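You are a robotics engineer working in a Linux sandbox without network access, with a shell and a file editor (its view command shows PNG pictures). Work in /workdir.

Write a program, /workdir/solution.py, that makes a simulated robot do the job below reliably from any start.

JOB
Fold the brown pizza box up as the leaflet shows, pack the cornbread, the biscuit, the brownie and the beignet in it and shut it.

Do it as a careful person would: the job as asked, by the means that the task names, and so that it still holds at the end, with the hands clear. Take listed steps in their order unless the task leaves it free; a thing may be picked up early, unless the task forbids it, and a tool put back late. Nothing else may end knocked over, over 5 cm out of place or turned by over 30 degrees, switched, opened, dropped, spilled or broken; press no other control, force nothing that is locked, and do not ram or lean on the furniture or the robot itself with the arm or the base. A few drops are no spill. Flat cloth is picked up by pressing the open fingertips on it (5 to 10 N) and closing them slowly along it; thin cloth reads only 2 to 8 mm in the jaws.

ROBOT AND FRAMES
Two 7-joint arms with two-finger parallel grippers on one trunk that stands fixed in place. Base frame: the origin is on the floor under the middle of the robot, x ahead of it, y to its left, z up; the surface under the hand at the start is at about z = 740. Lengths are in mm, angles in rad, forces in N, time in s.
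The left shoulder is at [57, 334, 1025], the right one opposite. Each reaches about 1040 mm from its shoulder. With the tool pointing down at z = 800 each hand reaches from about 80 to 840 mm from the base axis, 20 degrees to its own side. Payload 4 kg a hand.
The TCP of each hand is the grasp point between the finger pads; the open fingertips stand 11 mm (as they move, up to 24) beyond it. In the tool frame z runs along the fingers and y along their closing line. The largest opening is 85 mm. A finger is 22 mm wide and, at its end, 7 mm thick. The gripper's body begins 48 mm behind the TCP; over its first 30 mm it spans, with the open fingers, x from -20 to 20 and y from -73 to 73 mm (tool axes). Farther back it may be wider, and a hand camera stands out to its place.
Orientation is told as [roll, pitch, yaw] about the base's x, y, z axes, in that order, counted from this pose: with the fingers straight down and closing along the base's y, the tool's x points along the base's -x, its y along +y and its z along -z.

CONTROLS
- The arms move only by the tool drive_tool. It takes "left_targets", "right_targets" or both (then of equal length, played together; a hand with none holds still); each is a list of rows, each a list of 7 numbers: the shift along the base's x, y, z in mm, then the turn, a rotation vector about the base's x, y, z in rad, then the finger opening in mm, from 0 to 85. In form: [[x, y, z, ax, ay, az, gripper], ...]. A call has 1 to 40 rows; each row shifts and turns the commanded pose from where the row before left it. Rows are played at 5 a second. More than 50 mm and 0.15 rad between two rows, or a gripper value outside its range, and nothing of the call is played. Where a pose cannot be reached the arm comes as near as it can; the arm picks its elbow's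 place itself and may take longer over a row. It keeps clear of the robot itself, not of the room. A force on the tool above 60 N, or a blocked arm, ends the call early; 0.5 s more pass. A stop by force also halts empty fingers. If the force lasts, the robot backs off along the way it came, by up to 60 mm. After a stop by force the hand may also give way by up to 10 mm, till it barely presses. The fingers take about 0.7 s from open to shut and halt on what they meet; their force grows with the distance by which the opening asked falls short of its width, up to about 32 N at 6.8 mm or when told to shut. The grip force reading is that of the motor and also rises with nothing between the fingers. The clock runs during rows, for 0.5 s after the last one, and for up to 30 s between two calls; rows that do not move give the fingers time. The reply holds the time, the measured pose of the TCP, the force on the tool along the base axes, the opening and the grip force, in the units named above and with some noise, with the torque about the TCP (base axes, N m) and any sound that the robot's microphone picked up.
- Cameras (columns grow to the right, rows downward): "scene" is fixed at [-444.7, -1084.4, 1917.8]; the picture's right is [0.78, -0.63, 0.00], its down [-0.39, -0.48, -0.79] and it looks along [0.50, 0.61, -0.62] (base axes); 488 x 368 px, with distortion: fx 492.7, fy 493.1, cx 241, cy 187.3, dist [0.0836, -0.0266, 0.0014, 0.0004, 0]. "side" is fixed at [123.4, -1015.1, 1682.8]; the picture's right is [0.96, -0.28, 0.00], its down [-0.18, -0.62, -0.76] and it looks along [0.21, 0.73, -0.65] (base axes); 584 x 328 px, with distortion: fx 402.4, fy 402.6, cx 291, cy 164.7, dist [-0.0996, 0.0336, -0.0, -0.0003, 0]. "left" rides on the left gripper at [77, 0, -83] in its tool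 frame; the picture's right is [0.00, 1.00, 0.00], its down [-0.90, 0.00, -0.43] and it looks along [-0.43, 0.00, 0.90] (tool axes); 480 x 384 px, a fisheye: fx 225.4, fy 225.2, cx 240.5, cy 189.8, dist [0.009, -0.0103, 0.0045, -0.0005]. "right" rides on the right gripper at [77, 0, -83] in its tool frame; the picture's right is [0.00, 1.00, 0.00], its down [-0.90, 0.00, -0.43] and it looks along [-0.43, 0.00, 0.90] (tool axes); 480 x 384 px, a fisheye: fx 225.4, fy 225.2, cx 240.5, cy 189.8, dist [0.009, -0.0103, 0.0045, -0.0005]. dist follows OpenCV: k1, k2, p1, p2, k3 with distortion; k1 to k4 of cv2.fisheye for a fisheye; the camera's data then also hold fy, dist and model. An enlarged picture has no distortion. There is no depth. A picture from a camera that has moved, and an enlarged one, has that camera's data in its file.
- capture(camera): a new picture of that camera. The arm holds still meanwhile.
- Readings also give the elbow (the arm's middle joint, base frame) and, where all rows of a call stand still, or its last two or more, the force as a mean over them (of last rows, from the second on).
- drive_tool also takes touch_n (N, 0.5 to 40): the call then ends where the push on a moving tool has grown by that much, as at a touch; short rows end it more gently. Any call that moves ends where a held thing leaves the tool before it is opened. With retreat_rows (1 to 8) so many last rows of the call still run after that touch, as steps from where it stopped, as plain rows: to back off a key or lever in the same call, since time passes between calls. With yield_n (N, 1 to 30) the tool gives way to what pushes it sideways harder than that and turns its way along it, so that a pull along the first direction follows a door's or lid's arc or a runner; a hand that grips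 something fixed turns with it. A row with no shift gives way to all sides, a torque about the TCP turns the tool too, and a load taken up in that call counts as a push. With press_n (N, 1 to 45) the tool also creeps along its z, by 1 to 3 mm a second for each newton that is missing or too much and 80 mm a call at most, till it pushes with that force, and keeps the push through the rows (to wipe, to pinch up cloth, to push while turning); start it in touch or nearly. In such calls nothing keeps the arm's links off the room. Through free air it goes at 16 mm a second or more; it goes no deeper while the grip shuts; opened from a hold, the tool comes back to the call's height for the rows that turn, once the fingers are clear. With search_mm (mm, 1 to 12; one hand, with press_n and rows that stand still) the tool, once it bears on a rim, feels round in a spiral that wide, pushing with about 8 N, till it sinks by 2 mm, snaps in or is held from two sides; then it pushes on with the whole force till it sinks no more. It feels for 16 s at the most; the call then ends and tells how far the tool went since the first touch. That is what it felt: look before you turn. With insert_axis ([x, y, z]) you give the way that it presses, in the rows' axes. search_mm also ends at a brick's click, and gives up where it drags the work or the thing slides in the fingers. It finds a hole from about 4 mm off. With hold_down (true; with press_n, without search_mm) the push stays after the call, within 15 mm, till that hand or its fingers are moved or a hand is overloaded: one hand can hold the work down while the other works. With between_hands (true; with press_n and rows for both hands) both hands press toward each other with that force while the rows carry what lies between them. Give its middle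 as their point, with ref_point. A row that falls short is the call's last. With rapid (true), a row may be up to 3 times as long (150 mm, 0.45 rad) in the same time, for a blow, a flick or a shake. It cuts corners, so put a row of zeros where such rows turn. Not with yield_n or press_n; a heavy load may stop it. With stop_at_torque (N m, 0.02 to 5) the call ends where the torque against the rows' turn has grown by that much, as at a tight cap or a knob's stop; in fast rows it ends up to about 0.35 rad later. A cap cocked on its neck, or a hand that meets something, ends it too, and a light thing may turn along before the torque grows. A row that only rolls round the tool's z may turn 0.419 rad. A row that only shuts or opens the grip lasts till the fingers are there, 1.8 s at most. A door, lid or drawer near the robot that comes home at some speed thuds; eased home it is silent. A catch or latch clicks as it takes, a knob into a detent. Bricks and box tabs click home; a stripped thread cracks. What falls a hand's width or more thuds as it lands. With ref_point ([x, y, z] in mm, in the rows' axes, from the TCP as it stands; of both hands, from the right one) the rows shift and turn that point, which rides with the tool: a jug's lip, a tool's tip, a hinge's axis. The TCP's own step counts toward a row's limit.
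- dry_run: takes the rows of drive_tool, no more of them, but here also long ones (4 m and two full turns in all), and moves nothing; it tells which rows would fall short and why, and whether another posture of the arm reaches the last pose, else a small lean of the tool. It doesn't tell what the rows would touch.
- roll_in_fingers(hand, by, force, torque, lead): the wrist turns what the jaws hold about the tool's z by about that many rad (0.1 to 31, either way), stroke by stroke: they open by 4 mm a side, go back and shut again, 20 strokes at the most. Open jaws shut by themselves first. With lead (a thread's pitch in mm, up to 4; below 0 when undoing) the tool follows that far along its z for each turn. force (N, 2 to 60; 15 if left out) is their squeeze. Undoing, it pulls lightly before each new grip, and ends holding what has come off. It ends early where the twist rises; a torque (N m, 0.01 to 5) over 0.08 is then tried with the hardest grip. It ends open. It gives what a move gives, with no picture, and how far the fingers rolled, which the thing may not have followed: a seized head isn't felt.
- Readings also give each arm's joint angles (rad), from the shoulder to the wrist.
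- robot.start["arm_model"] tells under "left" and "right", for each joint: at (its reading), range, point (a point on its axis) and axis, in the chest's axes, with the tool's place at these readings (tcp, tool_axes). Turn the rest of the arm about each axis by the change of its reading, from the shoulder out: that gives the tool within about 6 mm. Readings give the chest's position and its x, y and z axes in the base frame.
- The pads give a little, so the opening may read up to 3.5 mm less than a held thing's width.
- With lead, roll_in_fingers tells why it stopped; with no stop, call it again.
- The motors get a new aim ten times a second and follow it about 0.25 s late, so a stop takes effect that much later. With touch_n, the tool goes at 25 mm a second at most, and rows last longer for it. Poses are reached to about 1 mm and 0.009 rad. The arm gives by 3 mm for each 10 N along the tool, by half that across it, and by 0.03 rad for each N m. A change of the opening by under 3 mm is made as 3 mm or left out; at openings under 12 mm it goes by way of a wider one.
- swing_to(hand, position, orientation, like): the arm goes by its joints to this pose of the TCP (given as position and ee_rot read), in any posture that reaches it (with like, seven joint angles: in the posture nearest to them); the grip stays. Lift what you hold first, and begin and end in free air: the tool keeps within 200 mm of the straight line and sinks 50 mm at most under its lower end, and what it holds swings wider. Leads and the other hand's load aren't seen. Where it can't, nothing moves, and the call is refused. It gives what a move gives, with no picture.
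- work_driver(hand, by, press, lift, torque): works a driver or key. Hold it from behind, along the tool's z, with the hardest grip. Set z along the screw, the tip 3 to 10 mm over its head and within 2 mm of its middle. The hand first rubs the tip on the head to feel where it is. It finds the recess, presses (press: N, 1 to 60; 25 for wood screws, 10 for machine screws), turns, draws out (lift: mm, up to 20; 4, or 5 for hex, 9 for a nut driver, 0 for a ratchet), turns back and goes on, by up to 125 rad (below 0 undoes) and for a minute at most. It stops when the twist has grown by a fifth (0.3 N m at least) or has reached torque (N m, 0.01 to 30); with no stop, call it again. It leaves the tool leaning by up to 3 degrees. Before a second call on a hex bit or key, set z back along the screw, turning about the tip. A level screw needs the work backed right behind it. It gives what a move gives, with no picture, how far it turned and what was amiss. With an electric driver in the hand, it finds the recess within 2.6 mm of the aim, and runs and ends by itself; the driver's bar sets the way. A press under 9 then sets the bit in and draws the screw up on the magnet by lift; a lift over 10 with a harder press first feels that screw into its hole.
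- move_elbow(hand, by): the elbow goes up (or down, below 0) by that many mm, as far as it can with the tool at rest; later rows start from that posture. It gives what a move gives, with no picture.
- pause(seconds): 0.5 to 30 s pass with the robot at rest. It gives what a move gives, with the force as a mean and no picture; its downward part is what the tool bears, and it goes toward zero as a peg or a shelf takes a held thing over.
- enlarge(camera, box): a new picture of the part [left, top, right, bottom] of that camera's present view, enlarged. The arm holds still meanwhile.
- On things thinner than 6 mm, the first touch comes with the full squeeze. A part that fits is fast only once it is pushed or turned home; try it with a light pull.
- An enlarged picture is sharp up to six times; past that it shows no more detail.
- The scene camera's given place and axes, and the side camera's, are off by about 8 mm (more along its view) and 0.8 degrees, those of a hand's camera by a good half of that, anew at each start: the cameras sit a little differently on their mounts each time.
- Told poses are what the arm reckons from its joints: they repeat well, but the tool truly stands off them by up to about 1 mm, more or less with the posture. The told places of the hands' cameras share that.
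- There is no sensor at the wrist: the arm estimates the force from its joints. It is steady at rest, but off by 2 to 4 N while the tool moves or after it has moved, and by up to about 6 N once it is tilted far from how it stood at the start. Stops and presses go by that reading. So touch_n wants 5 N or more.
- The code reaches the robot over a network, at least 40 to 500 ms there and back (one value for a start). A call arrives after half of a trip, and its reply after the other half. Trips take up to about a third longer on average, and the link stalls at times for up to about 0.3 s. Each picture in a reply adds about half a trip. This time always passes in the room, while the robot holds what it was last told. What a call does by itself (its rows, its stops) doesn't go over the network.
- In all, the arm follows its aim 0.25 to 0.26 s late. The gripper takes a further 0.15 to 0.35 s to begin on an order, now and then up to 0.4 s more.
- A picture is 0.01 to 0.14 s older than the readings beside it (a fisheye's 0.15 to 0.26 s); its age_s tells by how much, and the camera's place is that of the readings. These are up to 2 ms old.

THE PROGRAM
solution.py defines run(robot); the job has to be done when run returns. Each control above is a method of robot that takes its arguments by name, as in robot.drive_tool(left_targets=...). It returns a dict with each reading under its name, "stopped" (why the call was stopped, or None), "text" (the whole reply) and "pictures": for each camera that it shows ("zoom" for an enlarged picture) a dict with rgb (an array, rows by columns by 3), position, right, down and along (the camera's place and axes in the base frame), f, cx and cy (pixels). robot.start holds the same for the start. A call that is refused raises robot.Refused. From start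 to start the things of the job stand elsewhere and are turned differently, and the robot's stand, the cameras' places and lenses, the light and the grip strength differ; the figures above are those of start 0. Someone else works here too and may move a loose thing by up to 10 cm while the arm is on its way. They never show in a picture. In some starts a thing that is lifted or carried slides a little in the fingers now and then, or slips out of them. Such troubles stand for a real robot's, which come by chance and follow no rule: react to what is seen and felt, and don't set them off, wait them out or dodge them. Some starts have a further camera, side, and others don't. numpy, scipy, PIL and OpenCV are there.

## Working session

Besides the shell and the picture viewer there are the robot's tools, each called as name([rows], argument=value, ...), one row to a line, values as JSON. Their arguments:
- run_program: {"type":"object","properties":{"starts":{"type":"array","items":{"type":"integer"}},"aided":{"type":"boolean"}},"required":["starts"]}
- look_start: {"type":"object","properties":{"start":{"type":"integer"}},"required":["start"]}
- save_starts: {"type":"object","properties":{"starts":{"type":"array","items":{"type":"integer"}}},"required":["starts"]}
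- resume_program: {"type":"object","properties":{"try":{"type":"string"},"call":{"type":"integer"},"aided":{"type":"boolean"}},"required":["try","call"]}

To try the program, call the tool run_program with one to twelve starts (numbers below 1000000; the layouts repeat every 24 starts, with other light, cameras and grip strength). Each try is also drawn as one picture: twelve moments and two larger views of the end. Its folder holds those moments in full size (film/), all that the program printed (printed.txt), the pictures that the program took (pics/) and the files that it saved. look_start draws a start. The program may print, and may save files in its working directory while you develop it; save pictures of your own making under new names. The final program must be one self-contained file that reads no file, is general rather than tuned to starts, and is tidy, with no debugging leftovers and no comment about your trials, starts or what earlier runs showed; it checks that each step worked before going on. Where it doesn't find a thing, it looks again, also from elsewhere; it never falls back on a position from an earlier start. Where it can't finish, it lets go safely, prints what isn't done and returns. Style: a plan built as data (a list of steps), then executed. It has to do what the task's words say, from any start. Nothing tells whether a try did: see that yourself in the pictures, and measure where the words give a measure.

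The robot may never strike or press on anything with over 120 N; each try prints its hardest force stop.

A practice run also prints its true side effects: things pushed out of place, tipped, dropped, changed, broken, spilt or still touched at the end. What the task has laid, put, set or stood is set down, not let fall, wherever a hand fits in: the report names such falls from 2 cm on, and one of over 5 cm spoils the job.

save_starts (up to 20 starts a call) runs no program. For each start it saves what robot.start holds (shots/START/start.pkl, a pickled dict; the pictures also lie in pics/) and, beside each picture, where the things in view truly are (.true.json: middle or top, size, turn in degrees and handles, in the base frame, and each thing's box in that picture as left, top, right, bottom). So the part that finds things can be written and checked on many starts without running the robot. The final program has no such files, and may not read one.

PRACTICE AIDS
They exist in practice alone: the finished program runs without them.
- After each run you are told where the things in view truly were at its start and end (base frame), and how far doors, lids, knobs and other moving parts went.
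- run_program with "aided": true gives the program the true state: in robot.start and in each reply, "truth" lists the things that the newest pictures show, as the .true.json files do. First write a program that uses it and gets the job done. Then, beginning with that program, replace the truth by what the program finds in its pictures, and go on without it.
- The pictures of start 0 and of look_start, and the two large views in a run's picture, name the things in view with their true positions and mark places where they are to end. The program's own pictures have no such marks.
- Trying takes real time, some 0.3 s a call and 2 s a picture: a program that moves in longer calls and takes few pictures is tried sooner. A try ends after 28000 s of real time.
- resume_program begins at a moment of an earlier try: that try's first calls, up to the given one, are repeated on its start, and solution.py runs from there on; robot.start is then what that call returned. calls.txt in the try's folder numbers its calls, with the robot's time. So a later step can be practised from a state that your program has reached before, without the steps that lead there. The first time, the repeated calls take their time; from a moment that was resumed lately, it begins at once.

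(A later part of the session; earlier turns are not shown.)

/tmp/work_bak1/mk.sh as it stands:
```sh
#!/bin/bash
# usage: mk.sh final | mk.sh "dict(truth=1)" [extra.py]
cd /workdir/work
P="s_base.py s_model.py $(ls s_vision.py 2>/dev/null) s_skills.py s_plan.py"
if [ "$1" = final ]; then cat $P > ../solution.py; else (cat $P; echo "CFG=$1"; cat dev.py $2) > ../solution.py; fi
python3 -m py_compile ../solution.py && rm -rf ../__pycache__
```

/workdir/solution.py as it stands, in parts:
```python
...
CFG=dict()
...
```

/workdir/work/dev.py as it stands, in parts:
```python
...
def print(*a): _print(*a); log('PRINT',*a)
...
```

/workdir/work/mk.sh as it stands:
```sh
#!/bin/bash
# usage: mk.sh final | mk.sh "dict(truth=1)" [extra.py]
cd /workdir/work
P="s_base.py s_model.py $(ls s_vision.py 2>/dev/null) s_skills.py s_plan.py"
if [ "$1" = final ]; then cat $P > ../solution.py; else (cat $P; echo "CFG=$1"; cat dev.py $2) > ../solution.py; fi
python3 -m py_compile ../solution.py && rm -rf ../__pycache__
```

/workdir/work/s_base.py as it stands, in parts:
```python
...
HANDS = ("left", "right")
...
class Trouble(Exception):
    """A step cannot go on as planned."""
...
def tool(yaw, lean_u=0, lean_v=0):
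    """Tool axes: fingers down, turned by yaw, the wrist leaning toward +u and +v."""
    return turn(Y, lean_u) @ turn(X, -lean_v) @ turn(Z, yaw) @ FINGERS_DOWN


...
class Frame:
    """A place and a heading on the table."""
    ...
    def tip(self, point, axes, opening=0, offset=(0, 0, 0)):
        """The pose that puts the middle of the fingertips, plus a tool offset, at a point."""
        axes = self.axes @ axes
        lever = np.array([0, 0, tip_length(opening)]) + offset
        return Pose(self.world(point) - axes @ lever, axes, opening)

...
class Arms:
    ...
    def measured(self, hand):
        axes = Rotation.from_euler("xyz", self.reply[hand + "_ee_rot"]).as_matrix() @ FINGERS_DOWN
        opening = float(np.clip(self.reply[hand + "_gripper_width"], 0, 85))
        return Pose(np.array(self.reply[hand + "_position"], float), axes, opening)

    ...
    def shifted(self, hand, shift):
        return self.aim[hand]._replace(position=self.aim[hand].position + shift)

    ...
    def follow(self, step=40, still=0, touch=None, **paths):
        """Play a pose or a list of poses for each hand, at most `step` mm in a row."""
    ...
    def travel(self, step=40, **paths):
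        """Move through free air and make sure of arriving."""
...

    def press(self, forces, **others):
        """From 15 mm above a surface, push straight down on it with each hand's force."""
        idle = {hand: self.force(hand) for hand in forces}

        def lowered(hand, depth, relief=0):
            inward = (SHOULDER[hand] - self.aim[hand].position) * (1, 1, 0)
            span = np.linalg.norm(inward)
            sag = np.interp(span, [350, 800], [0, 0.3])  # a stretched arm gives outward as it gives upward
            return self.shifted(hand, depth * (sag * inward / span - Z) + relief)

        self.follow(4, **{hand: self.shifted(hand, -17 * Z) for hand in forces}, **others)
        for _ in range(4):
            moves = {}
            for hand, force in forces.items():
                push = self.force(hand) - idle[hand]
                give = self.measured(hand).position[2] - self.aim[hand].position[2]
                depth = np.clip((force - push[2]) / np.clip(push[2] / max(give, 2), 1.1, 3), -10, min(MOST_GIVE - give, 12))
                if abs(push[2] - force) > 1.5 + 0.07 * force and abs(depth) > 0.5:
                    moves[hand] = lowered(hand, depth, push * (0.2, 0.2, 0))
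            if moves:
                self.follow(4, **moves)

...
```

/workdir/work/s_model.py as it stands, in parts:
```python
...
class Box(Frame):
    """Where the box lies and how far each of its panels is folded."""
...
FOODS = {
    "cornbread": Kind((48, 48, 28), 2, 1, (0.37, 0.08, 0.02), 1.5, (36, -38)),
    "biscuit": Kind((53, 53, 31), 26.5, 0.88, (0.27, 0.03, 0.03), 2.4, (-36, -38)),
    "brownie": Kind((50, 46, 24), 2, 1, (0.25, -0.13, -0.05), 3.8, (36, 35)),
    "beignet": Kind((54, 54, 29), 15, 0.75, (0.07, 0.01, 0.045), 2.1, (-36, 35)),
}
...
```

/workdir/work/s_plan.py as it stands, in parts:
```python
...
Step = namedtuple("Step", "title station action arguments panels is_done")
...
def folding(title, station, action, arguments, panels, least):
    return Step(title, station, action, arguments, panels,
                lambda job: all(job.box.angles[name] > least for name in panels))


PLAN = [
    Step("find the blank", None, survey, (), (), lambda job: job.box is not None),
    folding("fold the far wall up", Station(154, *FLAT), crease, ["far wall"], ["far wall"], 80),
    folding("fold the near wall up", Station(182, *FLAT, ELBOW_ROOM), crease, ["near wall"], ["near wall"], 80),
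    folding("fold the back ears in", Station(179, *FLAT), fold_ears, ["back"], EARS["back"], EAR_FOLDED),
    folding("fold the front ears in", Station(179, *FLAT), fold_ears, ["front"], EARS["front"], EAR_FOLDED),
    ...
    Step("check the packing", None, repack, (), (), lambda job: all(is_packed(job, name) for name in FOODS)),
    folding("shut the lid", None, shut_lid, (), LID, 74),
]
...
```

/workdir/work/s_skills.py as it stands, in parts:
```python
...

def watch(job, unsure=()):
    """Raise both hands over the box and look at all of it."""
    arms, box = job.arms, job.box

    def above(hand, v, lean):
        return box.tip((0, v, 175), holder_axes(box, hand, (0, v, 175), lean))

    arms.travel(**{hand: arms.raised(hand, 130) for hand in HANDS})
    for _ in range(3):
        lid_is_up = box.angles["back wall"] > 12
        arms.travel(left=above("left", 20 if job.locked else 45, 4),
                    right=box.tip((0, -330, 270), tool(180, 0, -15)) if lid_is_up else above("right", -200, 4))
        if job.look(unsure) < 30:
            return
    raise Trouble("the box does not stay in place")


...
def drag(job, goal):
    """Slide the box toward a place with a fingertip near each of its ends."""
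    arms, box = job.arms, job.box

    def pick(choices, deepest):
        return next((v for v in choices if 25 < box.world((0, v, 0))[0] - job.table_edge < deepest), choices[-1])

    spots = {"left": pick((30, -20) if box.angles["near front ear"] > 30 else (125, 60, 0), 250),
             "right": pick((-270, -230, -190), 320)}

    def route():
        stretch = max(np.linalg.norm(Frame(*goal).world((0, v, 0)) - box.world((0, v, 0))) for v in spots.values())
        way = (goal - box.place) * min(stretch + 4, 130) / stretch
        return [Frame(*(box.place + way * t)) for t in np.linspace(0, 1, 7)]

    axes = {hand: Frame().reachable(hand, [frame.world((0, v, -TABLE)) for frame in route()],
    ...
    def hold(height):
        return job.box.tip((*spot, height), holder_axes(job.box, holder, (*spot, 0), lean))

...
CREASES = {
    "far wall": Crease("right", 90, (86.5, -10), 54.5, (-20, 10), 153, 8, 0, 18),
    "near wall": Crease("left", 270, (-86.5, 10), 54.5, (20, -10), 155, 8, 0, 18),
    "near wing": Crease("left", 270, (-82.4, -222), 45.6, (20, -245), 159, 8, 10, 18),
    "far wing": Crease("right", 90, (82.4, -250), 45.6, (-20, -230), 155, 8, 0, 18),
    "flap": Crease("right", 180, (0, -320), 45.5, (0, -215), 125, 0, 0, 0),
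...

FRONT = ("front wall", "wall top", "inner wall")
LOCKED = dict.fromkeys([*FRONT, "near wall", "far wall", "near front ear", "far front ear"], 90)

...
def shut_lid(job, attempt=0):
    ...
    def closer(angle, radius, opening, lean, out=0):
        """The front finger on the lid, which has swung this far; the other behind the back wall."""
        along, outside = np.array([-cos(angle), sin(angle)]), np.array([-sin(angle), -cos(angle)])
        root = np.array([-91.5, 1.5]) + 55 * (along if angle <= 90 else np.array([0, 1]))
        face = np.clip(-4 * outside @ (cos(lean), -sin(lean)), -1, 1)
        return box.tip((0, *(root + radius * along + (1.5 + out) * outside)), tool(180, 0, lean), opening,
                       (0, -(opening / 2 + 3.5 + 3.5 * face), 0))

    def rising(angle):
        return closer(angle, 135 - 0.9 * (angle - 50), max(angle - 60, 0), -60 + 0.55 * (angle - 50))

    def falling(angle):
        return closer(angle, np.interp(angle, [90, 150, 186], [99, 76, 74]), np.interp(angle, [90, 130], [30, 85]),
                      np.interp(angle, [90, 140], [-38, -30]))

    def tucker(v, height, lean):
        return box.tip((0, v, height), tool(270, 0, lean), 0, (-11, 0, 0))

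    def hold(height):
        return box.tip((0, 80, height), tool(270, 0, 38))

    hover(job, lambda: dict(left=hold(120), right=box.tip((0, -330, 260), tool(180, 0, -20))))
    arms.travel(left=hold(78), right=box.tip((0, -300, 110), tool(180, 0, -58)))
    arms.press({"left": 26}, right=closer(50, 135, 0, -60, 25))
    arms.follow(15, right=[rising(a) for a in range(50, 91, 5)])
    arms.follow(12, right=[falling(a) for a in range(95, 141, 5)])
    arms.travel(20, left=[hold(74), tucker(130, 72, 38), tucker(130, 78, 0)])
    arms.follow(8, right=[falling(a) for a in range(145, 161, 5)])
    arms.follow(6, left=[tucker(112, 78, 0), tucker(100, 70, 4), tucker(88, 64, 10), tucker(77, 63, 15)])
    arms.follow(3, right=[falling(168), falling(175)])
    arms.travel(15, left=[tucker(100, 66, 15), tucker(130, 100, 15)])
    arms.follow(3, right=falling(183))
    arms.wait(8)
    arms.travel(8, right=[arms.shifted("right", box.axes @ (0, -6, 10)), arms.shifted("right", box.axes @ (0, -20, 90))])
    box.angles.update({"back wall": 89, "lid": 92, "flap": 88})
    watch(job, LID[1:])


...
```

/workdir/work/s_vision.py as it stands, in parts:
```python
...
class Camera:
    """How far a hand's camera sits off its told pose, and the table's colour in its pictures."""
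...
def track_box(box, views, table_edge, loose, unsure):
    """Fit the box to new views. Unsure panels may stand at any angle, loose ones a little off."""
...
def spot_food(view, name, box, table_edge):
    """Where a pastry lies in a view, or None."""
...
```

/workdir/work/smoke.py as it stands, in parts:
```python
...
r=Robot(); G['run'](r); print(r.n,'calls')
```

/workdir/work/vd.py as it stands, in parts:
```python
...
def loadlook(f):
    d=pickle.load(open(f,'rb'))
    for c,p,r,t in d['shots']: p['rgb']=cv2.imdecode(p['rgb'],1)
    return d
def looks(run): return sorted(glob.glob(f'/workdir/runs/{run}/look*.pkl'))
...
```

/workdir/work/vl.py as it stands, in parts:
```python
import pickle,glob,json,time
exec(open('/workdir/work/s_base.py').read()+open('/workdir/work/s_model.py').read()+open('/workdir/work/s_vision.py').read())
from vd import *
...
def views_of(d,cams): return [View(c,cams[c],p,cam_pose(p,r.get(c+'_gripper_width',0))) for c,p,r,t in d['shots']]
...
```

```bash
cd /workdir/work; cat vd.py; cat > v17.py <<'E'
# final look: shut or open?
from vl import *
import sys
np.set_printoptions(precision=0)
LID = ("back wall", "lid", "flap", "near wing", "far wing")
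LOCKED = dict.fromkeys(["front wall", "wall top", "inner wall", "near wall", "far wall", "near front ear", "far front ear"], 90)
for run in sys.argv[1:]:
    L=looks(run)
    for f in L[-2:]:
        d=loadlook(f)
        if not d['step'].startswith('shut') or not d['kw'].get('unsure'): continue
        J=d['job']; cams={h:Camera() for h in HANDS}
        for h in HANDS: cams[h].mount[:],cams[h].table_colour=J['cams'][h]
        V=views_of(d,cams)
        b=Box(); b.state=J['state'].copy(); b.place=loadlook(L[L.index(f)-1])['job']['state'][:3].copy()
        b.angles.update({"back wall": 89, "lid": 92, "flap": 88})
        loose=[n for n in ("near wing","far wing","flap")]
        t=time.time()
        try: track_box(b,V,J['table_edge'],loose,LID); o=[round(b.angles[n]) for n in LID]
        except Trouble as e: o=e
        seen=[n for n in FOODS if spot_food(V[0],n,b,J['table_edge'])]
        print(run,f[-7:-4],o,b.place-d['place'],[round(d['truth'][n]['now']) for n in LID if n in d['truth']],seen,'%.1f'%(time.time()-t))
E
timeout 500 python3 v17.py $(cd ../runs; ls -d 062_* 057_*)
```

```text
import pickle,glob,cv2,numpy as np
def loadlook(f):
    d=pickle.load(open(f,'rb'))
    for c,p,r,t in d['shots']: p['rgb']=cv2.imdecode(p['rgb'],1)
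    return d
def looks(run): return sorted(glob.glob(f'/workdir/runs/{run}/look*.pkl'))
def mont(ims,cols,out='/workdir/work/m.png',k=1):
    ims=[cv2.resize(i,None,fx=k,fy=k,interpolation=cv2.INTER_AREA) if k!=1 else i for i in ims]
    h=max(i.shape[0] for i in ims);w=max(i.shape[1] for i in ims)
    ims=[np.pad(i if i.ndim==3 else np.dstack([i]*3),((0,h-i.shape[0]),(0,w-i.shape[1]),(0,0))) for i in ims]
    while len(ims)%cols: ims.append(np.zeros_like(ims[0]))
    cv2.imwrite(out,np.vstack([np.hstack(ims[i:i+cols]) for i in range(0,len(ims),cols)])[...,::-1])
057_start86 081 [89, 86, 88, 90, 83] [1. 1. 0.] [88, 93, 87, 90, 88] [] 0.7
057_start87 082 [83, 92, 88, 89, 83] [-1.  1. -0.] [88, 94, 86, 88, 88] [] 0.7
057_start88 122 [80, 96, 88, 90, 84] [0. 2. 0.] [89, 93, 87, 90, 89] [] 0.7
057_start89 100 [85, 89, 88, 88, 83] [0. 0. 0.] [88, 93, 87, 88, 88] [] 0.7
057_start90 078 [80, 96, 88, 89, 85] [ 1.  0. -0.] [88, 94, 86, 90, 88] [] 0.7
057_start91 076 [79, 96, 88, 90, 82] [ 2.  0. -0.] [90, 92, 88, 90, 88] [] 0.7
057_start92 082 [94, 80, 87, 90, 84] [0. 1. 0.] [88, 94, 86, 90, 89] [] 0.7
057_start93 079 [81, 95, 88, 89, 83] [ 2.  2. -0.] [88, 94, 86, 90, 88] [] 0.8
057_start94 096 [82, 93, 88, 88, 84] [-1.  2.  0.] [90, 92, 88, 89, 89] [] 0.7
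057_start95 090 [84, 93, 88, 90, 85] [ 0.  0. -0.] [88, 94, 86, 90, 88] [] 0.7
057_start96 072 [85, 90, 88, 87, 82] [-1.  1.  0.] [88, 94, 86, 88, 88] [] 0.7
057_start97 081 [84, 92, 88, 89, 84] [-0.  1.  0.] [88, 94, 86, 88, 88] [] 0.7
062_start110 090 [2, 63, 98, 85, 88] [2. 0. 0.] [40, 12, 47, 90, 89] ['cornbread', 'biscuit', 'brownie', 'beignet'] 1.4
062_start110 091 [11, 47, 88, 88, 90] [ 2.  1. -0.] [40, 12, 47, 90, 89] ['cornbread', 'biscuit', 'brownie', 'beignet'] 1.3
062_start111 084 [83, 92, 88, 89, 83] [1. 0. 0.] [88, 94, 86, 89, 88] [] 0.7
062_start112 085 [79, 96, 88, 89, 84] [ 1.  2. -0.] [89, 93, 87, 89, 89] [] 0.7
062_start113 082 [82, 92, 88, 90, 84] [ 1.  1. -0.] [88, 94, 86, 90, 88] [] 0.8
062_start114 087 [82, 94, 88, 91, 82] [-0.  1.  0.] [88, 94, 86, 90, 89] [] 0.7
062_start115 082 [83, 93, 88, 90, 84] [1. 1. 0.] [88, 94, 86, 90, 89] [] 0.6
062_start116 081 [83, 92, 88, 89, 83] [-1.  1.  0.] [89, 93, 87, 88, 89] [] 0.6
062_start117 083 [79, 96, 88, 91, 83] [ 1.  2. -0.] [88, 93, 87, 91, 88] [] 0.6
062_start118 078 [80, 95, 88, 90, 84] [ 2.  1. -0.] [88, 94, 86, 90, 88] [] 0.6
062_start119 091 [83, 93, 88, 88, 84] [-1.  1.  0.] [88, 94, 86, 88, 90] [] 0.6
062_start120 081 [83, 93, 88, 92, 84] [-0.  0.  0.] [88, 94, 86, 90, 88] [] 0.6
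062_start121 082 [78, 96, 88, 90, 84] [ 1.  2. -0.] [88, 94, 86, 89, 88] [] 0.6
```

```bash
cd /workdir/work; mkdir -p bak/062; cp s_*.py bak/062/; python3 - <<'E'
import re
s=open('s_skills.py').read()
s=s.replace('''        lid_is_up = box.angles["back wall"] > 12
''','''        lid_is_up = lid_swing(box) > 12
''')
s=s.replace('''def watch(job, unsure=()):''','''def lid_swing(box):
    """How far the lid has come over: 0 on the table, 180 on the box."""
    return box.angles["back wall"] + box.angles["lid"]


def watch(job, unsure=()):''')
s=s.replace('''LID = ("back wall", "lid", "flap", "near wing", "far wing")

''','''LID = ("back wall", "lid", "flap", "near wing", "far wing")


def is_shut(job):
    return lid_swing(job.box) > 165 and all(job.box.angles[name] > 74 for name in LID[2:])

''')
s=s.replace('''        return box.tip((0, 80, height), tool(270, 0, 38))
''','''        return box.tip((0, 81, height), tool(270, 0, 38))
''')
s=s.replace('''    arms.press({"left": 26}, right=closer(50, 135, 0, -60, 25))
    arms.follow(15, right=[rising(a) for a in range(50, 91, 5)])
''','''    arms.press({"left": 26})
    if arms.measured("left").position[2] < hold(57).position[2]:
        raise Trouble("the fingertip has slid off the front wall")
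    arms.follow(15, right=[closer(50, 135, 0, -60, 25)] + [rising(a) for a in range(50, 91, 5)])
''')
s=s.replace('''    arms.travel(8, right=[arms.shifted("right", box.axes @ (0, -6, 10)), arms.shifted("right", box.axes @ (0, -20, 90))])
    box.angles.update({"back wall": 89, "lid": 92, "flap": 88})
    watch(job, LID[1:])
''','''    arms.travel(8, right=[arms.shifted("right", box.axes @ shift) for shift in ((0, -6, 10), (0, -20, 90))])
    box.angles.update({"back wall": 89, "lid": 92, "flap": 88})
    watch(job, LID)
    if not is_shut(job):
        box.angles.update({"back wall": 40, "lid": 30, "flap": 55})
        watch(job, LID)
''')
open('s_skills.py','w').write(s)
s=open('s_plan.py').read()
s=s.replace('''    folding("shut the lid", None, shut_lid, (), LID, 74),''','''    Step("shut the lid", None, shut_lid, (), LID, is_shut),''')
open('s_plan.py','w').write(s)
s=open('s_base.py').read()
s=s.replace("def press(self, forces, **others):","def press(self, forces):").replace("for hand in forces}, **others)","for hand in forces})")
open('s_base.py','w').write(s)
E
grep -n "arms.press" s_skills.py; diff bak/062/s_skills.py s_skills.py; cat smoke.py; awk 'length>120{print FILENAME":"FNR": "length}' s_*.py
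```

```text
57:    arms.press({hand: 7 + 10 * ways[hand] / sum(ways.values()) for hand in HANDS})  # the pivot bears less
88:    job.arms.press({holder: force})
189:        arms.press({holder: 28})
258:    arms.press({"right": 40})
364:    arms.press({"left": 26})
2a3,7
> def lid_swing(box):
>     """How far the lid has come over: 0 on the table, 180 on the box."""
>     return box.angles["back wall"] + box.angles["lid"]
> 
> 
12c17
<         lid_is_up = box.angles["back wall"] > 12
---
>         lid_is_up = lid_swing(box) > 12
327a333,336
> def is_shut(job):
>     return lid_swing(job.box) > 165 and all(job.box.angles[name] > 74 for name in LID[2:])
> 
> 
351c360
<         return box.tip((0, 80, height), tool(270, 0, 38))
---
>         return box.tip((0, 81, height), tool(270, 0, 38))
355,356c364,367
<     arms.press({"left": 26}, right=closer(50, 135, 0, -60, 25))
<     arms.follow(15, right=[rising(a) for a in range(50, 91, 5)])
---
>     arms.press({"left": 26})
>     if arms.measured("left").position[2] < hold(57).position[2]:
>         raise Trouble("the fingertip has slid off the front wall")
>     arms.follow(15, right=[closer(50, 135, 0, -60, 25)] + [rising(a) for a in range(50, 91, 5)])
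365c376
<     arms.travel(8, right=[arms.shifted("right", box.axes @ (0, -6, 10)), arms.shifted("right", box.axes @ (0, -20, 90))])
---
>     arms.travel(8, right=[arms.shifted("right", box.axes @ shift) for shift in ((0, -6, 10), (0, -20, 90))])
367c378,381
<     watch(job, LID[1:])
---
>     watch(job, LID)
>     if not is_shut(job):
>         box.angles.update({"back wall": 40, "lid": 30, "flap": 55})
>         watch(job, LID)
# runs solution.py against a kinematic mock with stubbed vision: catches python errors only
import pickle,os,sys,numpy as np
from scipy.spatial.transform import Rotation as R
os.makedirs('/tmp/smoke',exist_ok=True); os.chdir('/tmp/smoke')
G={'__name__':'sol'}; exec(compile(open('/workdir/solution.py').read(),'solution.py','exec'),G)
class Robot:
    class Refused(Exception): pass
    def __init__(s):
        s.start=pickle.load(open('/workdir/shots/9/start.pkl','rb')); s.r={k:v for k,v in s.start.items() if k!='pictures'}; s.n=0
    def drive_tool(s,**kw):
        s.n+=1
        for h in('left','right'):
            rows=kw.get(h+'_targets',[]); assert len(rows)<=40
            for row in rows:
                assert np.linalg.norm(row[:3])<=50 and np.linalg.norm(row[3:6])<=.15 and 0<=row[6]<=85,row
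                s.r[h+'_position']=np.add(s.r[h+'_position'],row[:3]); s.r[h+'_ee_rot']=(R.from_rotvec(row[3:6])*R.from_euler('xyz',s.r[h+'_ee_rot'])).as_euler('xyz'); s.r[h+'_gripper_width']=row[6]; s.r[h+'_grasp_force']=3
            s.r[h+'_ft_force']=[0,0,max(0,770-s.r[h+'_position'][2])*2+20*(s.r[h+'_gripper_width']==36)]
        s.r['time']+=1; return dict(s.r,stopped=None,text='heard: click, click')
    def pause(s,seconds): return dict(s.r,stopped=None,text='')
    def capture(s,camera): return dict(pictures=s.start['pictures'],text='')
def spot(view,name,box,edge):
    k=G['FOODS'][name]; i=list(G['FOODS']).index(name); inbox=view.hand=='left' and G['_last'][0]
    f=G['Food'](name,*(box.world((*k.spot,0))[:2] if inbox else (400+85*(i//2),180-85*(i%2)))); f.rest=3.0 if inbox else 10.0; return f
G["View"].at=lambda s,i,p:np.ones(1); G['_last']=[False]; _w=G['watch']; _s=G['seek']
def w(job,*a,**k): G['_last'][0]=True; return _w(job,*a,**k)
def sk(job,*a,**k): G['_last'][0]=False; return _s(job,*a,**k)
G.update(find_blank=lambda v:G['Box'](463,-234,-25),calibrate=lambda *a:None,map_table=lambda *a:(300,59),track_box=lambda *a,**k:None,spot_food=spot,watch=w,seek=sk)
r=Robot(); G['run'](r); print(r.n,'calls')
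s_base.py:205: 124
s_skills.py:55: 122
s_skills.py:426: 129
s_vision.py:117: 122
```

```bash
cd /workdir/work; cat > xm.py <<'E'

_shut=shut_lid
def sab(job,attempt=0):
    tip=Frame.tip
    def tip2(s,point,*a,**k):
        who=sys._getframe(1).f_code.co_name
        if attempt==0 and who=='hold': point=np.add(point,(0,-4,0))
        if attempt==1 and who=='tucker': point=(point[0],max(point[1],135),point[2])
        return tip(s,point,*a,**k)
    Frame.tip=tip2
    try: _shut(job,attempt)
    finally: Frame.tip=tip
PLAN[-1]=PLAN[-1]._replace(action=sab)
E
./mk.sh "dict()"; python3 smoke.py; python3 res.py 062_start110 17 99 "tries=5" xm.py
```

```text
shut the lid: the fingertip has slid off the front wall
shut the lid: the fingertip has slid off the front wall
shut the lid: the fingertip has slid off the front wall
shut the lid: the fingertip has slid off the front wall
shut the lid: the fingertip has slid off the front wall
shut the lid: the fingertip has slid off the front wall
shut the lid: the fingertip has slid off the front wall
shut the lid: the fingertip has slid off the front wall
Not done: shut the lid
435 calls
resume 062_start110 call 509 t 932.1
```

```bash
cd /workdir/work; python3 - <<'E'
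s=open('smoke.py').read()
s=s.replace("max(0,770-s.r[h+'_position'][2])*2","(max(0,770-s.r[h+'_position'][2])*2+26*(abs(R.from_euler('xyz',s.r[h+'_ee_rot']).as_matrix()[2,2]-.788)<.002 and s.r[h+'_position'][2]<824))")
open('smoke.py','w').write(s)
E
./mk.sh "dict()"; python3 smoke.py; python3 res.py 062_start110 17 99 "tries=5" xm.py
```

```text
The box is folded, packed and shut.
369 calls
resume 062_start110 call 509 t 932.1
```

resume_program(try="062_start110", call=509, aided=true)

```text
start 110: the program ran to its end; ended at 1139 s after 111 calls; force stops 1, the hardest at 62 N; side effects: bake board was pushed out of place; picture: runs/063_start110/film.png
truly, at the start (base frame, mm): brown pizza box middle [450.0, -93.0, 741.0], turned -154.0 degrees; cornbread middle [399.0, 171.0, 764.0], turned 90.0 degrees; brown pizza box inside top [451.0, -94.0, 743.0], turned -154.0 degrees; biscuit middle [405.0, 256.0, 765.0], turned 86.0 degrees; brownie middle [314.0, 177.0, 762.0], turned 83.0 degrees; beignet middle [321.0, 262.0, 764.0], turned 93.0 degrees; box leaflet middle [581.0, 333.0, 873.0], turned -94.0 degrees; blue serving board middle [360.0, 217.0, 745.0], turned 86.0 degrees; brown pizza box right side middle [348.0, -143.0, 741.0], turned to -0.0 degrees (shut 90.0, open 0.0); brown pizza box back wall middle [503.0, -200.0, 741.0], turned to -0.0 degrees (shut 90.0, open 0.0); brown pizza box left side middle [553.0, -43.0, 741.0], turned to 0.0 degrees (shut 90.0, open 0.0); brown pizza box front wall middle [398.0, 14.0, 741.0], turned to -0.0 degrees (shut 90.0, open 0.0); brown pizza box wall top middle [384.0, 42.0, 741.0], turned to -0.0 degrees (shut 90.0, open 0.0); brown pizza box right back ear middle [399.0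, -249.0, 741.0], turned to 0.0 degrees (shut 90.0, open 0.0); brown pizza box left back ear middle [604.0, -148.0, 741.0], turned to 0.0 degrees (shut 90.0, open 0.0); brown pizza box right front ear middle [296.0, -37.0, 742.0], turned to -0.0 degrees (shut 90.0, open 0.0)
truly, at the end (base frame, mm): brown pizza box middle [414.0, 113.0, 741.0], turned 175.0 degrees; cornbread middle [453.0, 77.0, 757.0], turned 82.0 degrees; brown pizza box inside top [414.0, 111.0, 743.0], turned 175.0 degrees; biscuit middle [374.0, 86.0, 758.0], turned 105.0 degrees; brownie middle [454.0, 144.0, 755.0], turned 87.0 degrees; beignet middle [381.0, 137.0, 757.0], turned 175.0 degrees; brown pizza box lid flap middle [409.0, 57.0, 961.0], turned to 46.4 degrees (shut 90.0, open 0.0); brown pizza box lid middle [406.0, 12.0, 868.0], turned to 55.1 degrees (shut 90.0, open 0.0); brown pizza box left lid wing middle [491.0, 27.0, 865.0], turned to 86.3 degrees (shut 90.0, open 0.0); brown pizza box right lid wing middle [324.0, 41.0, 865.0], turned to 86.4 degrees (shut 90.0, open 0.0); brown pizza box wall top middle [421.0, 201.0, 797.0], turned to 88.5 degrees (shut 90.0, open 0.0); brown pizza box inner wall middle [421.0, 197.0, 770.0], turned to 90.8 degrees (shut 90.0, open 0.0); brown pizza box front wall middle [422.0, 204.0, 769.0], turned to 89.5 degrees (shut 90.0, open 0.0); brown pizza box left side middle [501.0, 105.0, 769.0], turned to 89.2 degrees (shut 90.0, open 0.0); brown pizza box left front ear middle [479.0, 196.0, 769.0], turned to 89.6 degrees (shut 90.0, open 0.0); brown pizza box right front ear middle [364.0, 205.0, 769.0], turned to 89.6 degrees (shut 90.0, open 0.0)
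truly, parts that move: brown pizza box right side turns from 90 (shut) to 0 (open) degrees: -0 at the start, -0 to 143.4 on the way, 89.2 at the end; brown pizza box back wall turns from 90 (shut) to 0 (open) degrees: -0 at the start, -0.7 to 90.4 on the way, 63.3 at the end; brown pizza box left side turns from 90 (shut) to 0 (open) degrees: 0 at the start, 0 to 142.3 on the way, 89.2 at the end; brown pizza box front wall turns from 90 (shut) to 0 (open) degrees: -0 at the start, -0.1 to 91.7 on the way, 89.5 at the end; brown pizza box wall top turns from 90 (shut) to 0 (open) degrees: -0 at the start, -0 to 94 on the way, 88.5 at the end; brown pizza box right back ear turns from 90 (shut) to 0 (open) degrees: 0 at the start, -19.7 to 135.6 on the way, 88.8 at the end; brown pizza box left back ear turns from 90 (shut) to 0 (open) degrees: 0 at the start, -16.7 to 135.9 on the way, 88.8 at the end; brown pizza box right front ear turns from 90 (shut) to 0 (open) degrees: -0 at the start, -19.7 to 136.8 on the way, 89.6 at the end
shut the lid: the fingertip has slid off the front wall
shut the lid: stopped in row 10 (right hand): the force on the tool passed its limit at 62 N (the readings are from after the stop); the commanded pose is now the measured one
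```

```bash
cd /workdir/work; cut -c1-250 ../runs/063_start110/log.txt
```

```text
===== 17 shut the lid t932.1 real 0
 t934 tra hover:710 l[0,77,120] F[1,-0,0] w0/26 r[0,-331,260] F[-3,-1,-1] w0/29 | FR90 FW89 IW98 NW89 WT81 beig(389,-32,757,0) bisc(388,-97,758,0) box(422,-59,741,-1,0) brow(461,-21,755,0) corn(460,-96,757,0) fbe84 ffe90 flap48 nbe84 nfe90
LOOK 1 [423.6 -60.1  -0.6] err [ 1.1 -1.2  0.2] lE[267,277,1387] j1 0.3 j7 -0.9 rE[131,-437,1425] j1 -0.9 j7 0.3 
 t937 tra shut_lid:1046 l[-1,77,78] F[1,-1,2] w0/26 r[-1,-299,109] F[-0,-0,-3] w0/28 | fwg89 lid9
 t939 pre shut_lid:1047 l[-0,76,62] F[0,-2,5] w0/26 | beig(389,-31,757,0) box(422,-58,741,-1,0) brow(461,-20,755,0) corn(460,-95,757,0)
 t941 pre shut_lid:1047 l[-1,76,50] F[2,-4,5] w0/25 | beig(389,-22,757,0) bisc(388,-88,758,0) box(422,-49,741,-1,0) brow(461,-11,755,0) corn(460,-86,757,0) lid8
 t942 pre shut_lid:1047 l[-2,78,37] F[-0,-2,1] w0/25 | beig(388,-11,757,0) bisc(388,-76,758,0) box(422,-37,741,-1,0) brow(461,1,755,0) corn(460,-74,757,0)
 t944 pre shut_lid:1047 l[-2,77,35] F[-1,-0,22] w0/26 e[1,-1,10] | 
 t945 pre shut_lid:1047 l[-2,76,35] F[-1,0,27] w0/26 e[2,-2,13] | IW96 WT84 ffe91 nfe91
PRINT shut the lid: the fingertip has slid off the front wall
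 t947 tra recover:1301 l[-4,78,118] F[2,-0,-0] w0/26 e[-2,2,-12] r[-1,-300,130] F[0,-1,-3] w0/29 | IW94 WT85 beig(387,-10,757,0) bisc(387,-75,758,0) box(421,-36,741,-1,0) brow(459,2,755,0) corn(459,-73,757,0) ffe90 nfe90
 t948 tra recover:1301 l[-2,76,130] F[0,0,-0] w0/26 r[-1,-300,130] F[0,-0,-3] w0/29 | 
 t949 tra watch:698 l[-2,76,130] F[0,0,-0] w0/26 r[-1,-300,130] F[0,-0,-3] w0/29 | 
 t952 tra watch:701 l[1,20,175] F[-0,0,-0] w0/26 r[1,-330,271] F[1,-0,0] w0/29 | fbe83 nbe83
LOOK 2 [422.4 -34.6  -0.5] err [1.7 1.2 0.2] BW=32 lid=5 flap=56 nwg=85 fwg=92 lE[174,128,1376] j1 1.1 j7 -2.0 rE[125,-419,1431] j1 -0.9 j7 0.3 
 t955 tra hover:710 l[-1,81,119] F[0,-2,2] w0/26 r[-0,-330,260] F[-0,-1,0] w0/29 | 
LOOK 3 [422.4 -34.7  -0.5] err [1.7 1.1 0.2] lE[268,307,1390] j1 0.1 j7 -0.9 rE[132,-429,1428] j1 -0.9 j7 0.3 
 t958 tra shut_lid:1046 l[1,80,78] F[1,-0,2] w0/26 r[0,-301,110] F[-1,-1,-2] w0/29 | 
 t960 pre shut_lid:1047 l[-0,80,64] F[-0,0,9] w0/26 e[-1,-0,3] | 
 t961 pre shut_lid:1047 l[0,79,64] F[-2,1,26] w0/26 e[-0,-1,10] | ffe91 nfe91
 t965 shu shut_lid:1050 r[-0,-111,141] F[-1,-2,-2] w30/0 | BW76 brow(460,2,755,0) flap47 lid21 nwg90
 t968 shu shut_lid:1051 r[-1,-73,84] F[1,-1,1] w85/0 | BW90 fbe90 lid51 nbe90
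 t972 tra shut_lid:1052 l[-0,146,78] F[1,-0,0] w0/26 | lid50
 t973 shu shut_lid:1053 r[-0,-59,61] F[-0,-2,-0] w85/0 | beig(387,-8,757,0) bisc(387,-73,758,0) box(421,-33,741,-1,0) brow(459,3,755,0) corn(459,-71,757,0) lid70
 t975 shu shut_lid:1054 l[-1,145,61] F[1,-1,1] w0/26 | ffe90 nfe90
 t978 shu shut_lid:1055 r[-0,-54,43] F[-2,-0,3] w85/0 | lid85
 t979 tra shut_lid:1056 l[-0,145,97] F[0,-0,-2] w0/26 | 
 t981 shu shut_lid:1057 r[-0,-54,38] F[-3,-3,15] w85/0 e[-0,-0,5] | brow(460,3,755,0) flap21 lid88
 t990 shu shut_lid:1058 l[-0,145,97] F[0,-0,-2] w0/26 r[0,-54,38] F[-2,-3,14] w85/1 | brow(460,4,755,0) flap16
 t993 tra shut_lid:1059 r[-0,-75,122] F[-1,-2,-3] w85/0 | BW74 brow(460,3,755,0) fbe88 flap35 lid55 nbe88
 t994 tra watch:698 l[0,145,130] F[1,1,-0] w0/26 r[-0,-74,130] F[-2,-1,-1] w85/0 | BW72
 t997 tra watch:701 l[-0,20,175] F[1,-1,0] w0/26 r[-1,-331,270] F[-2,0,-2] w0/29 | 
LOOK 4 [422.6 -33.6  -0.5] err [ 1.6 -0.6  0.5] BW=49 lid=55 flap=30 nwg=89 fwg=88 lE[167,132,1381] j1 1.1 j7 -2.0 rE[129,-385,1436] j1 -0.6 j7 0.3 
 t1000 tra watch:698 l[-0,19,175] F[1,-1,0] w0/26 r[-1,-332,270] F[-2,0,-2] w0/29 | 
 t1001 tra watch:701 l[0,20,176] F[1,-1,1] w0/26 r[0,-329,270] F[-1,0,-0] w0/29 | 
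LOOK 5 [422.7 -34.5  -0.3] err [ 1.7 -1.5  0.7] BW=50 lid=53 flap=58 nwg=92 fwg=88 lE[167,135,1382] j1 1.1 j7 -2.0 rE[131,-386,1436] j1 -0.6 j7 0.3 
 t1005 tra hover:710 l[-0,81,119] F[1,-2,1] w0/26 r[-0,-330,260] F[-2,-1,-1] w0/29 | 
LOOK 6 [423.2 -35.4  -0.4] err [ 2.2 -2.1  0.1] lE[265,292,1390] j1 0.2 j7 -0.9 rE[139,-399,1432] j1 -0.7 j7 0.4 
 t1008 tra shut_lid:1046 l[-0,81,77] F[2,-0,2] w0/26 r[0,-300,110] F[2,-1,-2] w0/29 | 
 t1009 pre shut_lid:1047 l[-0,80,64] F[0,0,8] w0/26 e[0,-1,4] | 
 t1011 pre shut_lid:1047 l[-0,79,64] F[-3,2,32] w0/26 e[1,-2,15] | IW91 WT89
 t1012 pre shut_lid:1047 l[-0,79,64] F[0,-0,28] w0/26 e[2,-2,13] | WT90
 t1016 shu shut_lid:1050 r[1,-110,142] F[1,-1,-3] w30/0 | 
 t1019 shu shut_lid:1051 r[6,-83,103] F[-3,-26,40] w81/0 e[6,-11,19] | BW61 beig(388,-5,757,0) bisc(388,-70,758,0) box(422,-30,741,0,0) brow(461,7,755,0) corn(461,-68,757,0) fbe99 lid60 nwg89
 t1022 tra shut_lid:1052 l[0,142,79] F[-1,-0,0] w0/27 | BW60 WT88 beig(383,42,757,0) bisc(384,-24,758,0) box(418,20,741,-1,0) brow(456,55,755,0) corn(457,-23,757,0) fbe88 fwg88
 t1024 shu shut_lid:1053 r[2,-60,65] F[-0,-6,4] w85/0 e[1,-1,3] | BW61 beig(384,58,757,0) bisc(384,-8,758,0) box(418,36,741,-1,0) brow(457,71,755,0) corn(457,-7,757,0) nbe89
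 t1027 shu shut_lid:1054 l[-0,86,60] F[2,2,-0] w0/26 | BW55 beig(384,65,757,0) bisc(384,0,758,0) box(418,43,741,-1,0) brow(457,78,755,0) corn(457,0,757,0) lid63 nbe88
 t1030 shu shut_lid:1055 r[2,-55,48] F[-1,-7,10] w85/0 e[2,-2,5] | beig(384,77,757,0) bisc(384,11,758,0) box(419,55,741,-1,0) brow(458,90,755,0) corn(457,11,757,0)
 t1032 tra shut_lid:1056 l[0,140,97] F[-1,-0,-0] w0/26 | bisc(384,12,758,0) brow(457,90,755,0) corn(457,12,757,0) fbe89 flap34 nbe89
 t1033 shu shut_lid:1057 r[1,-55,36] F[-1,-5,6] w85/0 e[1,-1,3] | beig(384,84,757,0) bisc(384,18,758,0) box(418,61,741,-1,0) brow(457,96,755,0) corn(457,18,757,0)
 t1042 shu shut_lid:1058 l[0,140,97] F[-1,-1,-0] w0/26 r[1,-55,36] F[-1,-4,5] w85/0 | BW56 beig(384,85,757,0) bisc(384,19,758,0) box(418,63,741,-1,0) brow(457,98,755,0) corn(457,20,757,0) lid62
 t1046 tra shut_lid:1059 r[0,-74,123] F[-0,-0,-2] w85/0 | BW52 bisc(384,20,758,0) lid56
 t1047 tra watch:698 l[1,140,130] F[0,0,-0] w0/26 r[-0,-74,130] F[-0,0,-1] w85/0 | 
 t1049 tra watch:701 l[-0,19,175] F[2,1,2] w0/26 r[0,-331,270] F[0,0,-2] w0/28 | BW45 fbe86 lid49 nbe86
LOOK 7 [419.8  69.3  -0.4] err [1.6 6.6 0.7] BW=10 lid=84 flap=26 nwg=81 fwg=87 lE[160,123,1378] j1 1.1 j7 -1.9 rE[135,-372,1437] j1 -0.4 j7 0.4 
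 t1053 tra watch:701 l[-0,21,175] F[-0,-1,0] w0/26 r[-0,-329,270] F[1,-3,-1] w0/29 | 
LOOK 8 [419.7  62.1  -1.1] err [ 1.7 -0.9 -0.1] BW=44 lid=50 flap=23 nwg=81 fwg=86 lE[157,178,1405] j1 1.0 j7 -1.7 rE[122,-352,1440] j1 -0.3 j7 0.1 
 t1056 tra watch:698 l[-0,28,175] F[-0,-1,0] w0/27 r[4,-323,270] F[1,-3,-1] w0/29 | 
 t1057 tra watch:701 l[0,20,175] F[1,1,1] w0/26 r[0,-330,270] F[-1,-0,-1] w0/29 | 
LOOK 9 [419.5  62.1  -0.7] err [ 1.5 -0.9  0.3] BW=44 lid=48 flap=64 nwg=81 fwg=87 lE[156,176,1405] j1 1.0 j7 -1.7 rE[116,-351,1441] j1 -0.3 j7 0.1 
 t1060 tra hover:710 l[1,81,121] F[1,-3,2] w0/26 r[0,-330,259] F[-1,-3,-0] w0/29 | 
LOOK 10 [419.6  61.3  -0.3] err [ 1.3 -1.3  0.7] lE[264,319,1393] j1 0.1 j7 -0.7 rE[127,-359,1439] j1 -0.3 j7 0.2 
 t1063 tra shut_lid:1046 l[-1,81,77] F[1,-1,3] w0/26 r[-0,-300,111] F[-1,-1,-3] w0/29 | 
 t1065 pre shut_lid:1047 l[-1,80,64] F[-1,-1,11] w0/26 e[0,-1,4] | 
 t1066 pre shut_lid:1047 l[-1,79,64] F[-1,1,24] w0/26 e[1,-1,11] | 
 t1067 pre shut_lid:1047 l[-1,79,64] F[0,0,29] w0/25 e[1,-2,13] | WT89
 t1071 shu shut_lid:1050 r[1,-111,142] F[-0,0,-1] w30/0 | lid55
 t1074 shu shut_lid:1051 r[7,-80,105] F[-4,-25,39] w81/0 e[7,-8,21] | BW62 IW90 WT90 beig(385,89,757,0) bisc(385,23,758,0) box(420,67,741,-1,0) brow(458,102,755,0) corn(459,24,757,0) fbe98 lid60 nwg88
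 t1077 tra shut_lid:1052 l[1,140,79] F[2,1,0] w0/26 | BW63 WT89 beig(383,127,757,0) bisc(381,62,758,0) box(417,106,741,-3,0) brow(456,138,755,0) corn(454,60,757,0) fbe101 fwg87 lid59 nbe101
 t1079 shu shut_lid:1053 r[4,-63,77] F[-4,-16,32] w83/0 e[4,-5,16] | BW64 beig(384,128,757,0) bisc(381,63,758,0) box(417,107,741,-3,0) brow(457,139,755,0) corn(455,62,757,0) fbe104 fwg86 nbe104
 t1082 shu shut_lid:1054 l[-1,88,60] F[2,1,2] w0/26 | BW66 bisc(381,66,758,0) box(417,108,741,-3,0) brow(457,140,755,0) fbe108 fwg85 lid58 nbe108
 t1084 shu shut_lid:1055 r[6,-59,62] F[-6,-22,39] w81/0 e[6,-6,20] | BW67 beig(384,129,757,0) bisc(380,70,758,0) corn(455,64,757,0) fbe111 fwg84 lid57 nbe111
 t1086 tra shut_lid:1056 l[-0,141,97] F[1,-2,0] w0/27 | BW68 beig(383,129,757,0) bisc(380,72,758,0) corn(455,66,757,0) fbe112 lid56 nbe112
 t1088 shu shut_lid:1057 r[8,-59,55] F[-3,-22,44] w81/0 e[7,-6,23] | BW70 beig(383,130,757,0) bisc(379,76,758,0) box(417,109,741,-3,0) brow(457,141,755,0) corn(456,69,757,0) fbe116 nbe116
 t1097 shu shut_lid:1058 l[-1,141,97] F[1,-2,0] w0/26 r[7,-57,48] F[-0,-15,31] w82/0 | BW78 beig(383,134,757,0) bisc(377,82,758,0) box(417,110,741,-4,0) brow(456,142,755,0) corn(456,76,757,0) fbe122 flap37 lid54 nbe120
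 t1100 tra shut_lid:1059 r[0,-74,123] F[-1,0,-2] w85/0 | BW82 beig(382,136,757,0) bisc(375,84,758,0) box(414,112,741,-5,0) brow(455,143,755,0) corn(453,77,757,0) fbe89 flap46 fwg87 lid58 nbe89
 t1102 tra watch:698 l[-0,141,130] F[2,0,-2] w0/26 r[-0,-75,130] F[-1,0,-1] w85/0 | 
 t1104 tra watch:701 l[-1,20,174] F[2,1,-0] w0/27 r[-1,-330,269] F[-1,1,-2] w0/29 | BW49 fbe86 lid53 nbe86 nwg87
LOOK 11 [415.8 112.6  -4.5] err [1.5 0.8 0.1] BW=46 lid=55 flap=35 nwg=85 fwg=87 lE[155,172,1403] j1 1.1 j7 -1.8 rE[123,-338,1441] j1 -0.0 j7 0.2 
 t1107 tra watch:701 l[-0,21,175] F[2,-2,1] w0/26 r[1,-330,270] F[-0,-1,-1] w0/29 | 
LOOK 12 [415.9 111.2  -4.2] err [ 1.9 -0.8  0.8] BW=47 lid=52 flap=42 nwg=85 fwg=88 lE[157,202,1414] j1 1.0 j7 -1.6 rE[91,-333,1444] j1 0.1 j7 -0.1 
 t1110 tra watch:698 l[-0,22,175] F[2,-2,1] w0/26 r[-0,-329,270] F[-0,-1,-1] w0/29 | 
 t1111 tra watch:701 l[0,20,175] F[2,-0,2] w0/27 r[0,-330,270] F[1,-1,-1] w0/29 | 
LOOK 13 [415.9 111.4  -4.3] err [ 1.9 -0.6  0.7] BW=48 lid=52 flap=67 nwg=85 fwg=87 lE[156,200,1414] j1 1.0 j7 -1.6 rE[92,-333,1444] j1 0.1 j7 -0.1 
 t1115 tra hover:710 l[-0,81,120] F[2,-1,2] w0/26 r[-1,-330,260] F[1,0,-0] w0/29 | 
LOOK 14 [415.9 110.8  -3.9] err [ 1.5 -1.1  0.8] lE[275,334,1387] j1 0.0 j7 -0.6 rE[96,-335,1444] j1 0.0 j7 0.1 
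 t1118 tra shut_lid:1046 l[1,81,78] F[1,1,1] w0/26 r[0,-300,111] F[-1,-1,-2] w0/28 | 
 t1120 pre shut_lid:1047 l[0,81,64] F[-1,1,10] w0/26 e[-0,0,4] | 
 t1121 pre shut_lid:1047 l[1,80,64] F[-1,1,23] w0/26 e[1,-1,10] | 
 t1122 pre shut_lid:1047 l[1,80,64] F[-1,1,28] w0/25 e[1,-1,12] | 
 t1126 shu shut_lid:1050 r[-0,-110,142] F[-0,-1,-0] w30/0 | corn(454,76,757,0) lid55
 t1129 shu shut_lid:1051 r[4,-87,112] F[-3,-11,4] w83/0 e[4,-15,28] | BW61 beig(382,136,759,1) bisc(375,85,761,1) box(415,112,743,-5,1) brow(455,143,756,1) corn(454,77,759,1) fbe100 ffe91 lid60 !stopped in row 10 (right hand): the force on the tool p
PRINT shut the lid: stopped in row 10 (right hand): the force on the tool passed its limit at 62 N (the readings are from after the stop); the commanded pose is now the measured one
 t1132 set let_go:215 r[5,-91,114] F[-2,-4,1] w85/0 e[1,-4,1] | BW63 IW91 box(415,112,744,-5,1) corn(454,77,760,1) fbe102 ffe90 fwg86 lid59
 t1134 tra recover:1301 l[1,81,128] F[1,-1,1] w0/27 r[5,-83,127] F[-0,-2,-1] w85/0 e[0,8,-3] | BW64 beig(381,137,763,4) bisc(373,86,768,4) box(413,111,748,-6,4) brow(454,142,759,4) corn(451,76,766,4) fbe103 lid58 nbe103 nwg86
 t1135 tra recover:1301 l[2,81,130] F[1,-1,-1] w0/26 r[4,-91,130] F[1,-1,-1] w85/0 | BW63 WT88 beig(381,137,758,0) bisc(374,86,759,0) box(414,113,742,-5,0) brow(454,144,755,0) corn(453,77,757,0) fbe88 nbe88
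 t1136 tra watch:698 l[2,81,130] F[1,-0,-1] w0/26 r[4,-91,130] F[1,-1,-1] w85/0 | fbe89 nbe89
 t1138 tra watch:701 l[0,20,176] F[1,-1,-0] w0/26 r[0,-329,271] F[1,0,-2] w0/29 | beig(381,137,757,0) bisc(374,86,758,0) box(414,113,741,-5,0) lid55
LOOK 15 [415.7 112.   -4.6] err [ 1.7 -1.   0.4] BW=50 lid=54 flap=46 nwg=85 fwg=87 lE[169,237,1421] j1 0.7 j7 -1.8 rE[95,-334,1444] j1 0.0 j7 -0.0 
GIVE UP
```

```bash
cd /workdir/work; mkdir -p bak/063; cp s_*.py bak/063/; python3 - <<'E'
s=open('s_skills.py').read()
s=s.replace('''    arms.follow(15, right=[closer(50, 135, 0, -60, 25)] + [rising(a) for a in range(50, 91, 5)])
    arms.follow(12, right=[falling(a) for a in range(95, 141, 5)])
''','''    if box.angles["lid"] < 30:
        arms.follow(15, right=[closer(50, 135, 0, -60, 25)] + [rising(a) for a in range(50, 91, 5)])
        arms.follow(12, right=[falling(a) for a in range(95, 141, 5)])
    else:  # the wings of a lid that is already bent would jam on the ears, so the back wall goes first
        arms.follow(15, right=[closer(40, -10, 0, -60, 50), closer(40, -10, 0, -60, 10)])
        arms.follow(4, right=[closer(a, -10, 0, -55) for a in range(50, 91, 10)])
        arms.follow(4, right=[closer(143, 20, 20, -45), closer(143, 50, 52, -42), closer(143, 79, 85, -40)])
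''')
open('s_skills.py','w').write(s)
s=open('xm.py').read()
s=s.replace("attempt==0 and who=='hold'","attempt==9 and who=='hold'").replace("attempt==1 and who=='tucker'","attempt==0 and who=='tucker'")
s=s.replace("    Frame.tip=tip2\n","    Frame.tip=tip2; CFG['fine']=2*(attempt>0)\n")
open('xm.py','w').write(s)
E
python3 res.py 062_start110 17 99 "tries=2" xm.py
```

```text
resume 062_start110 call 509 t 932.1
```

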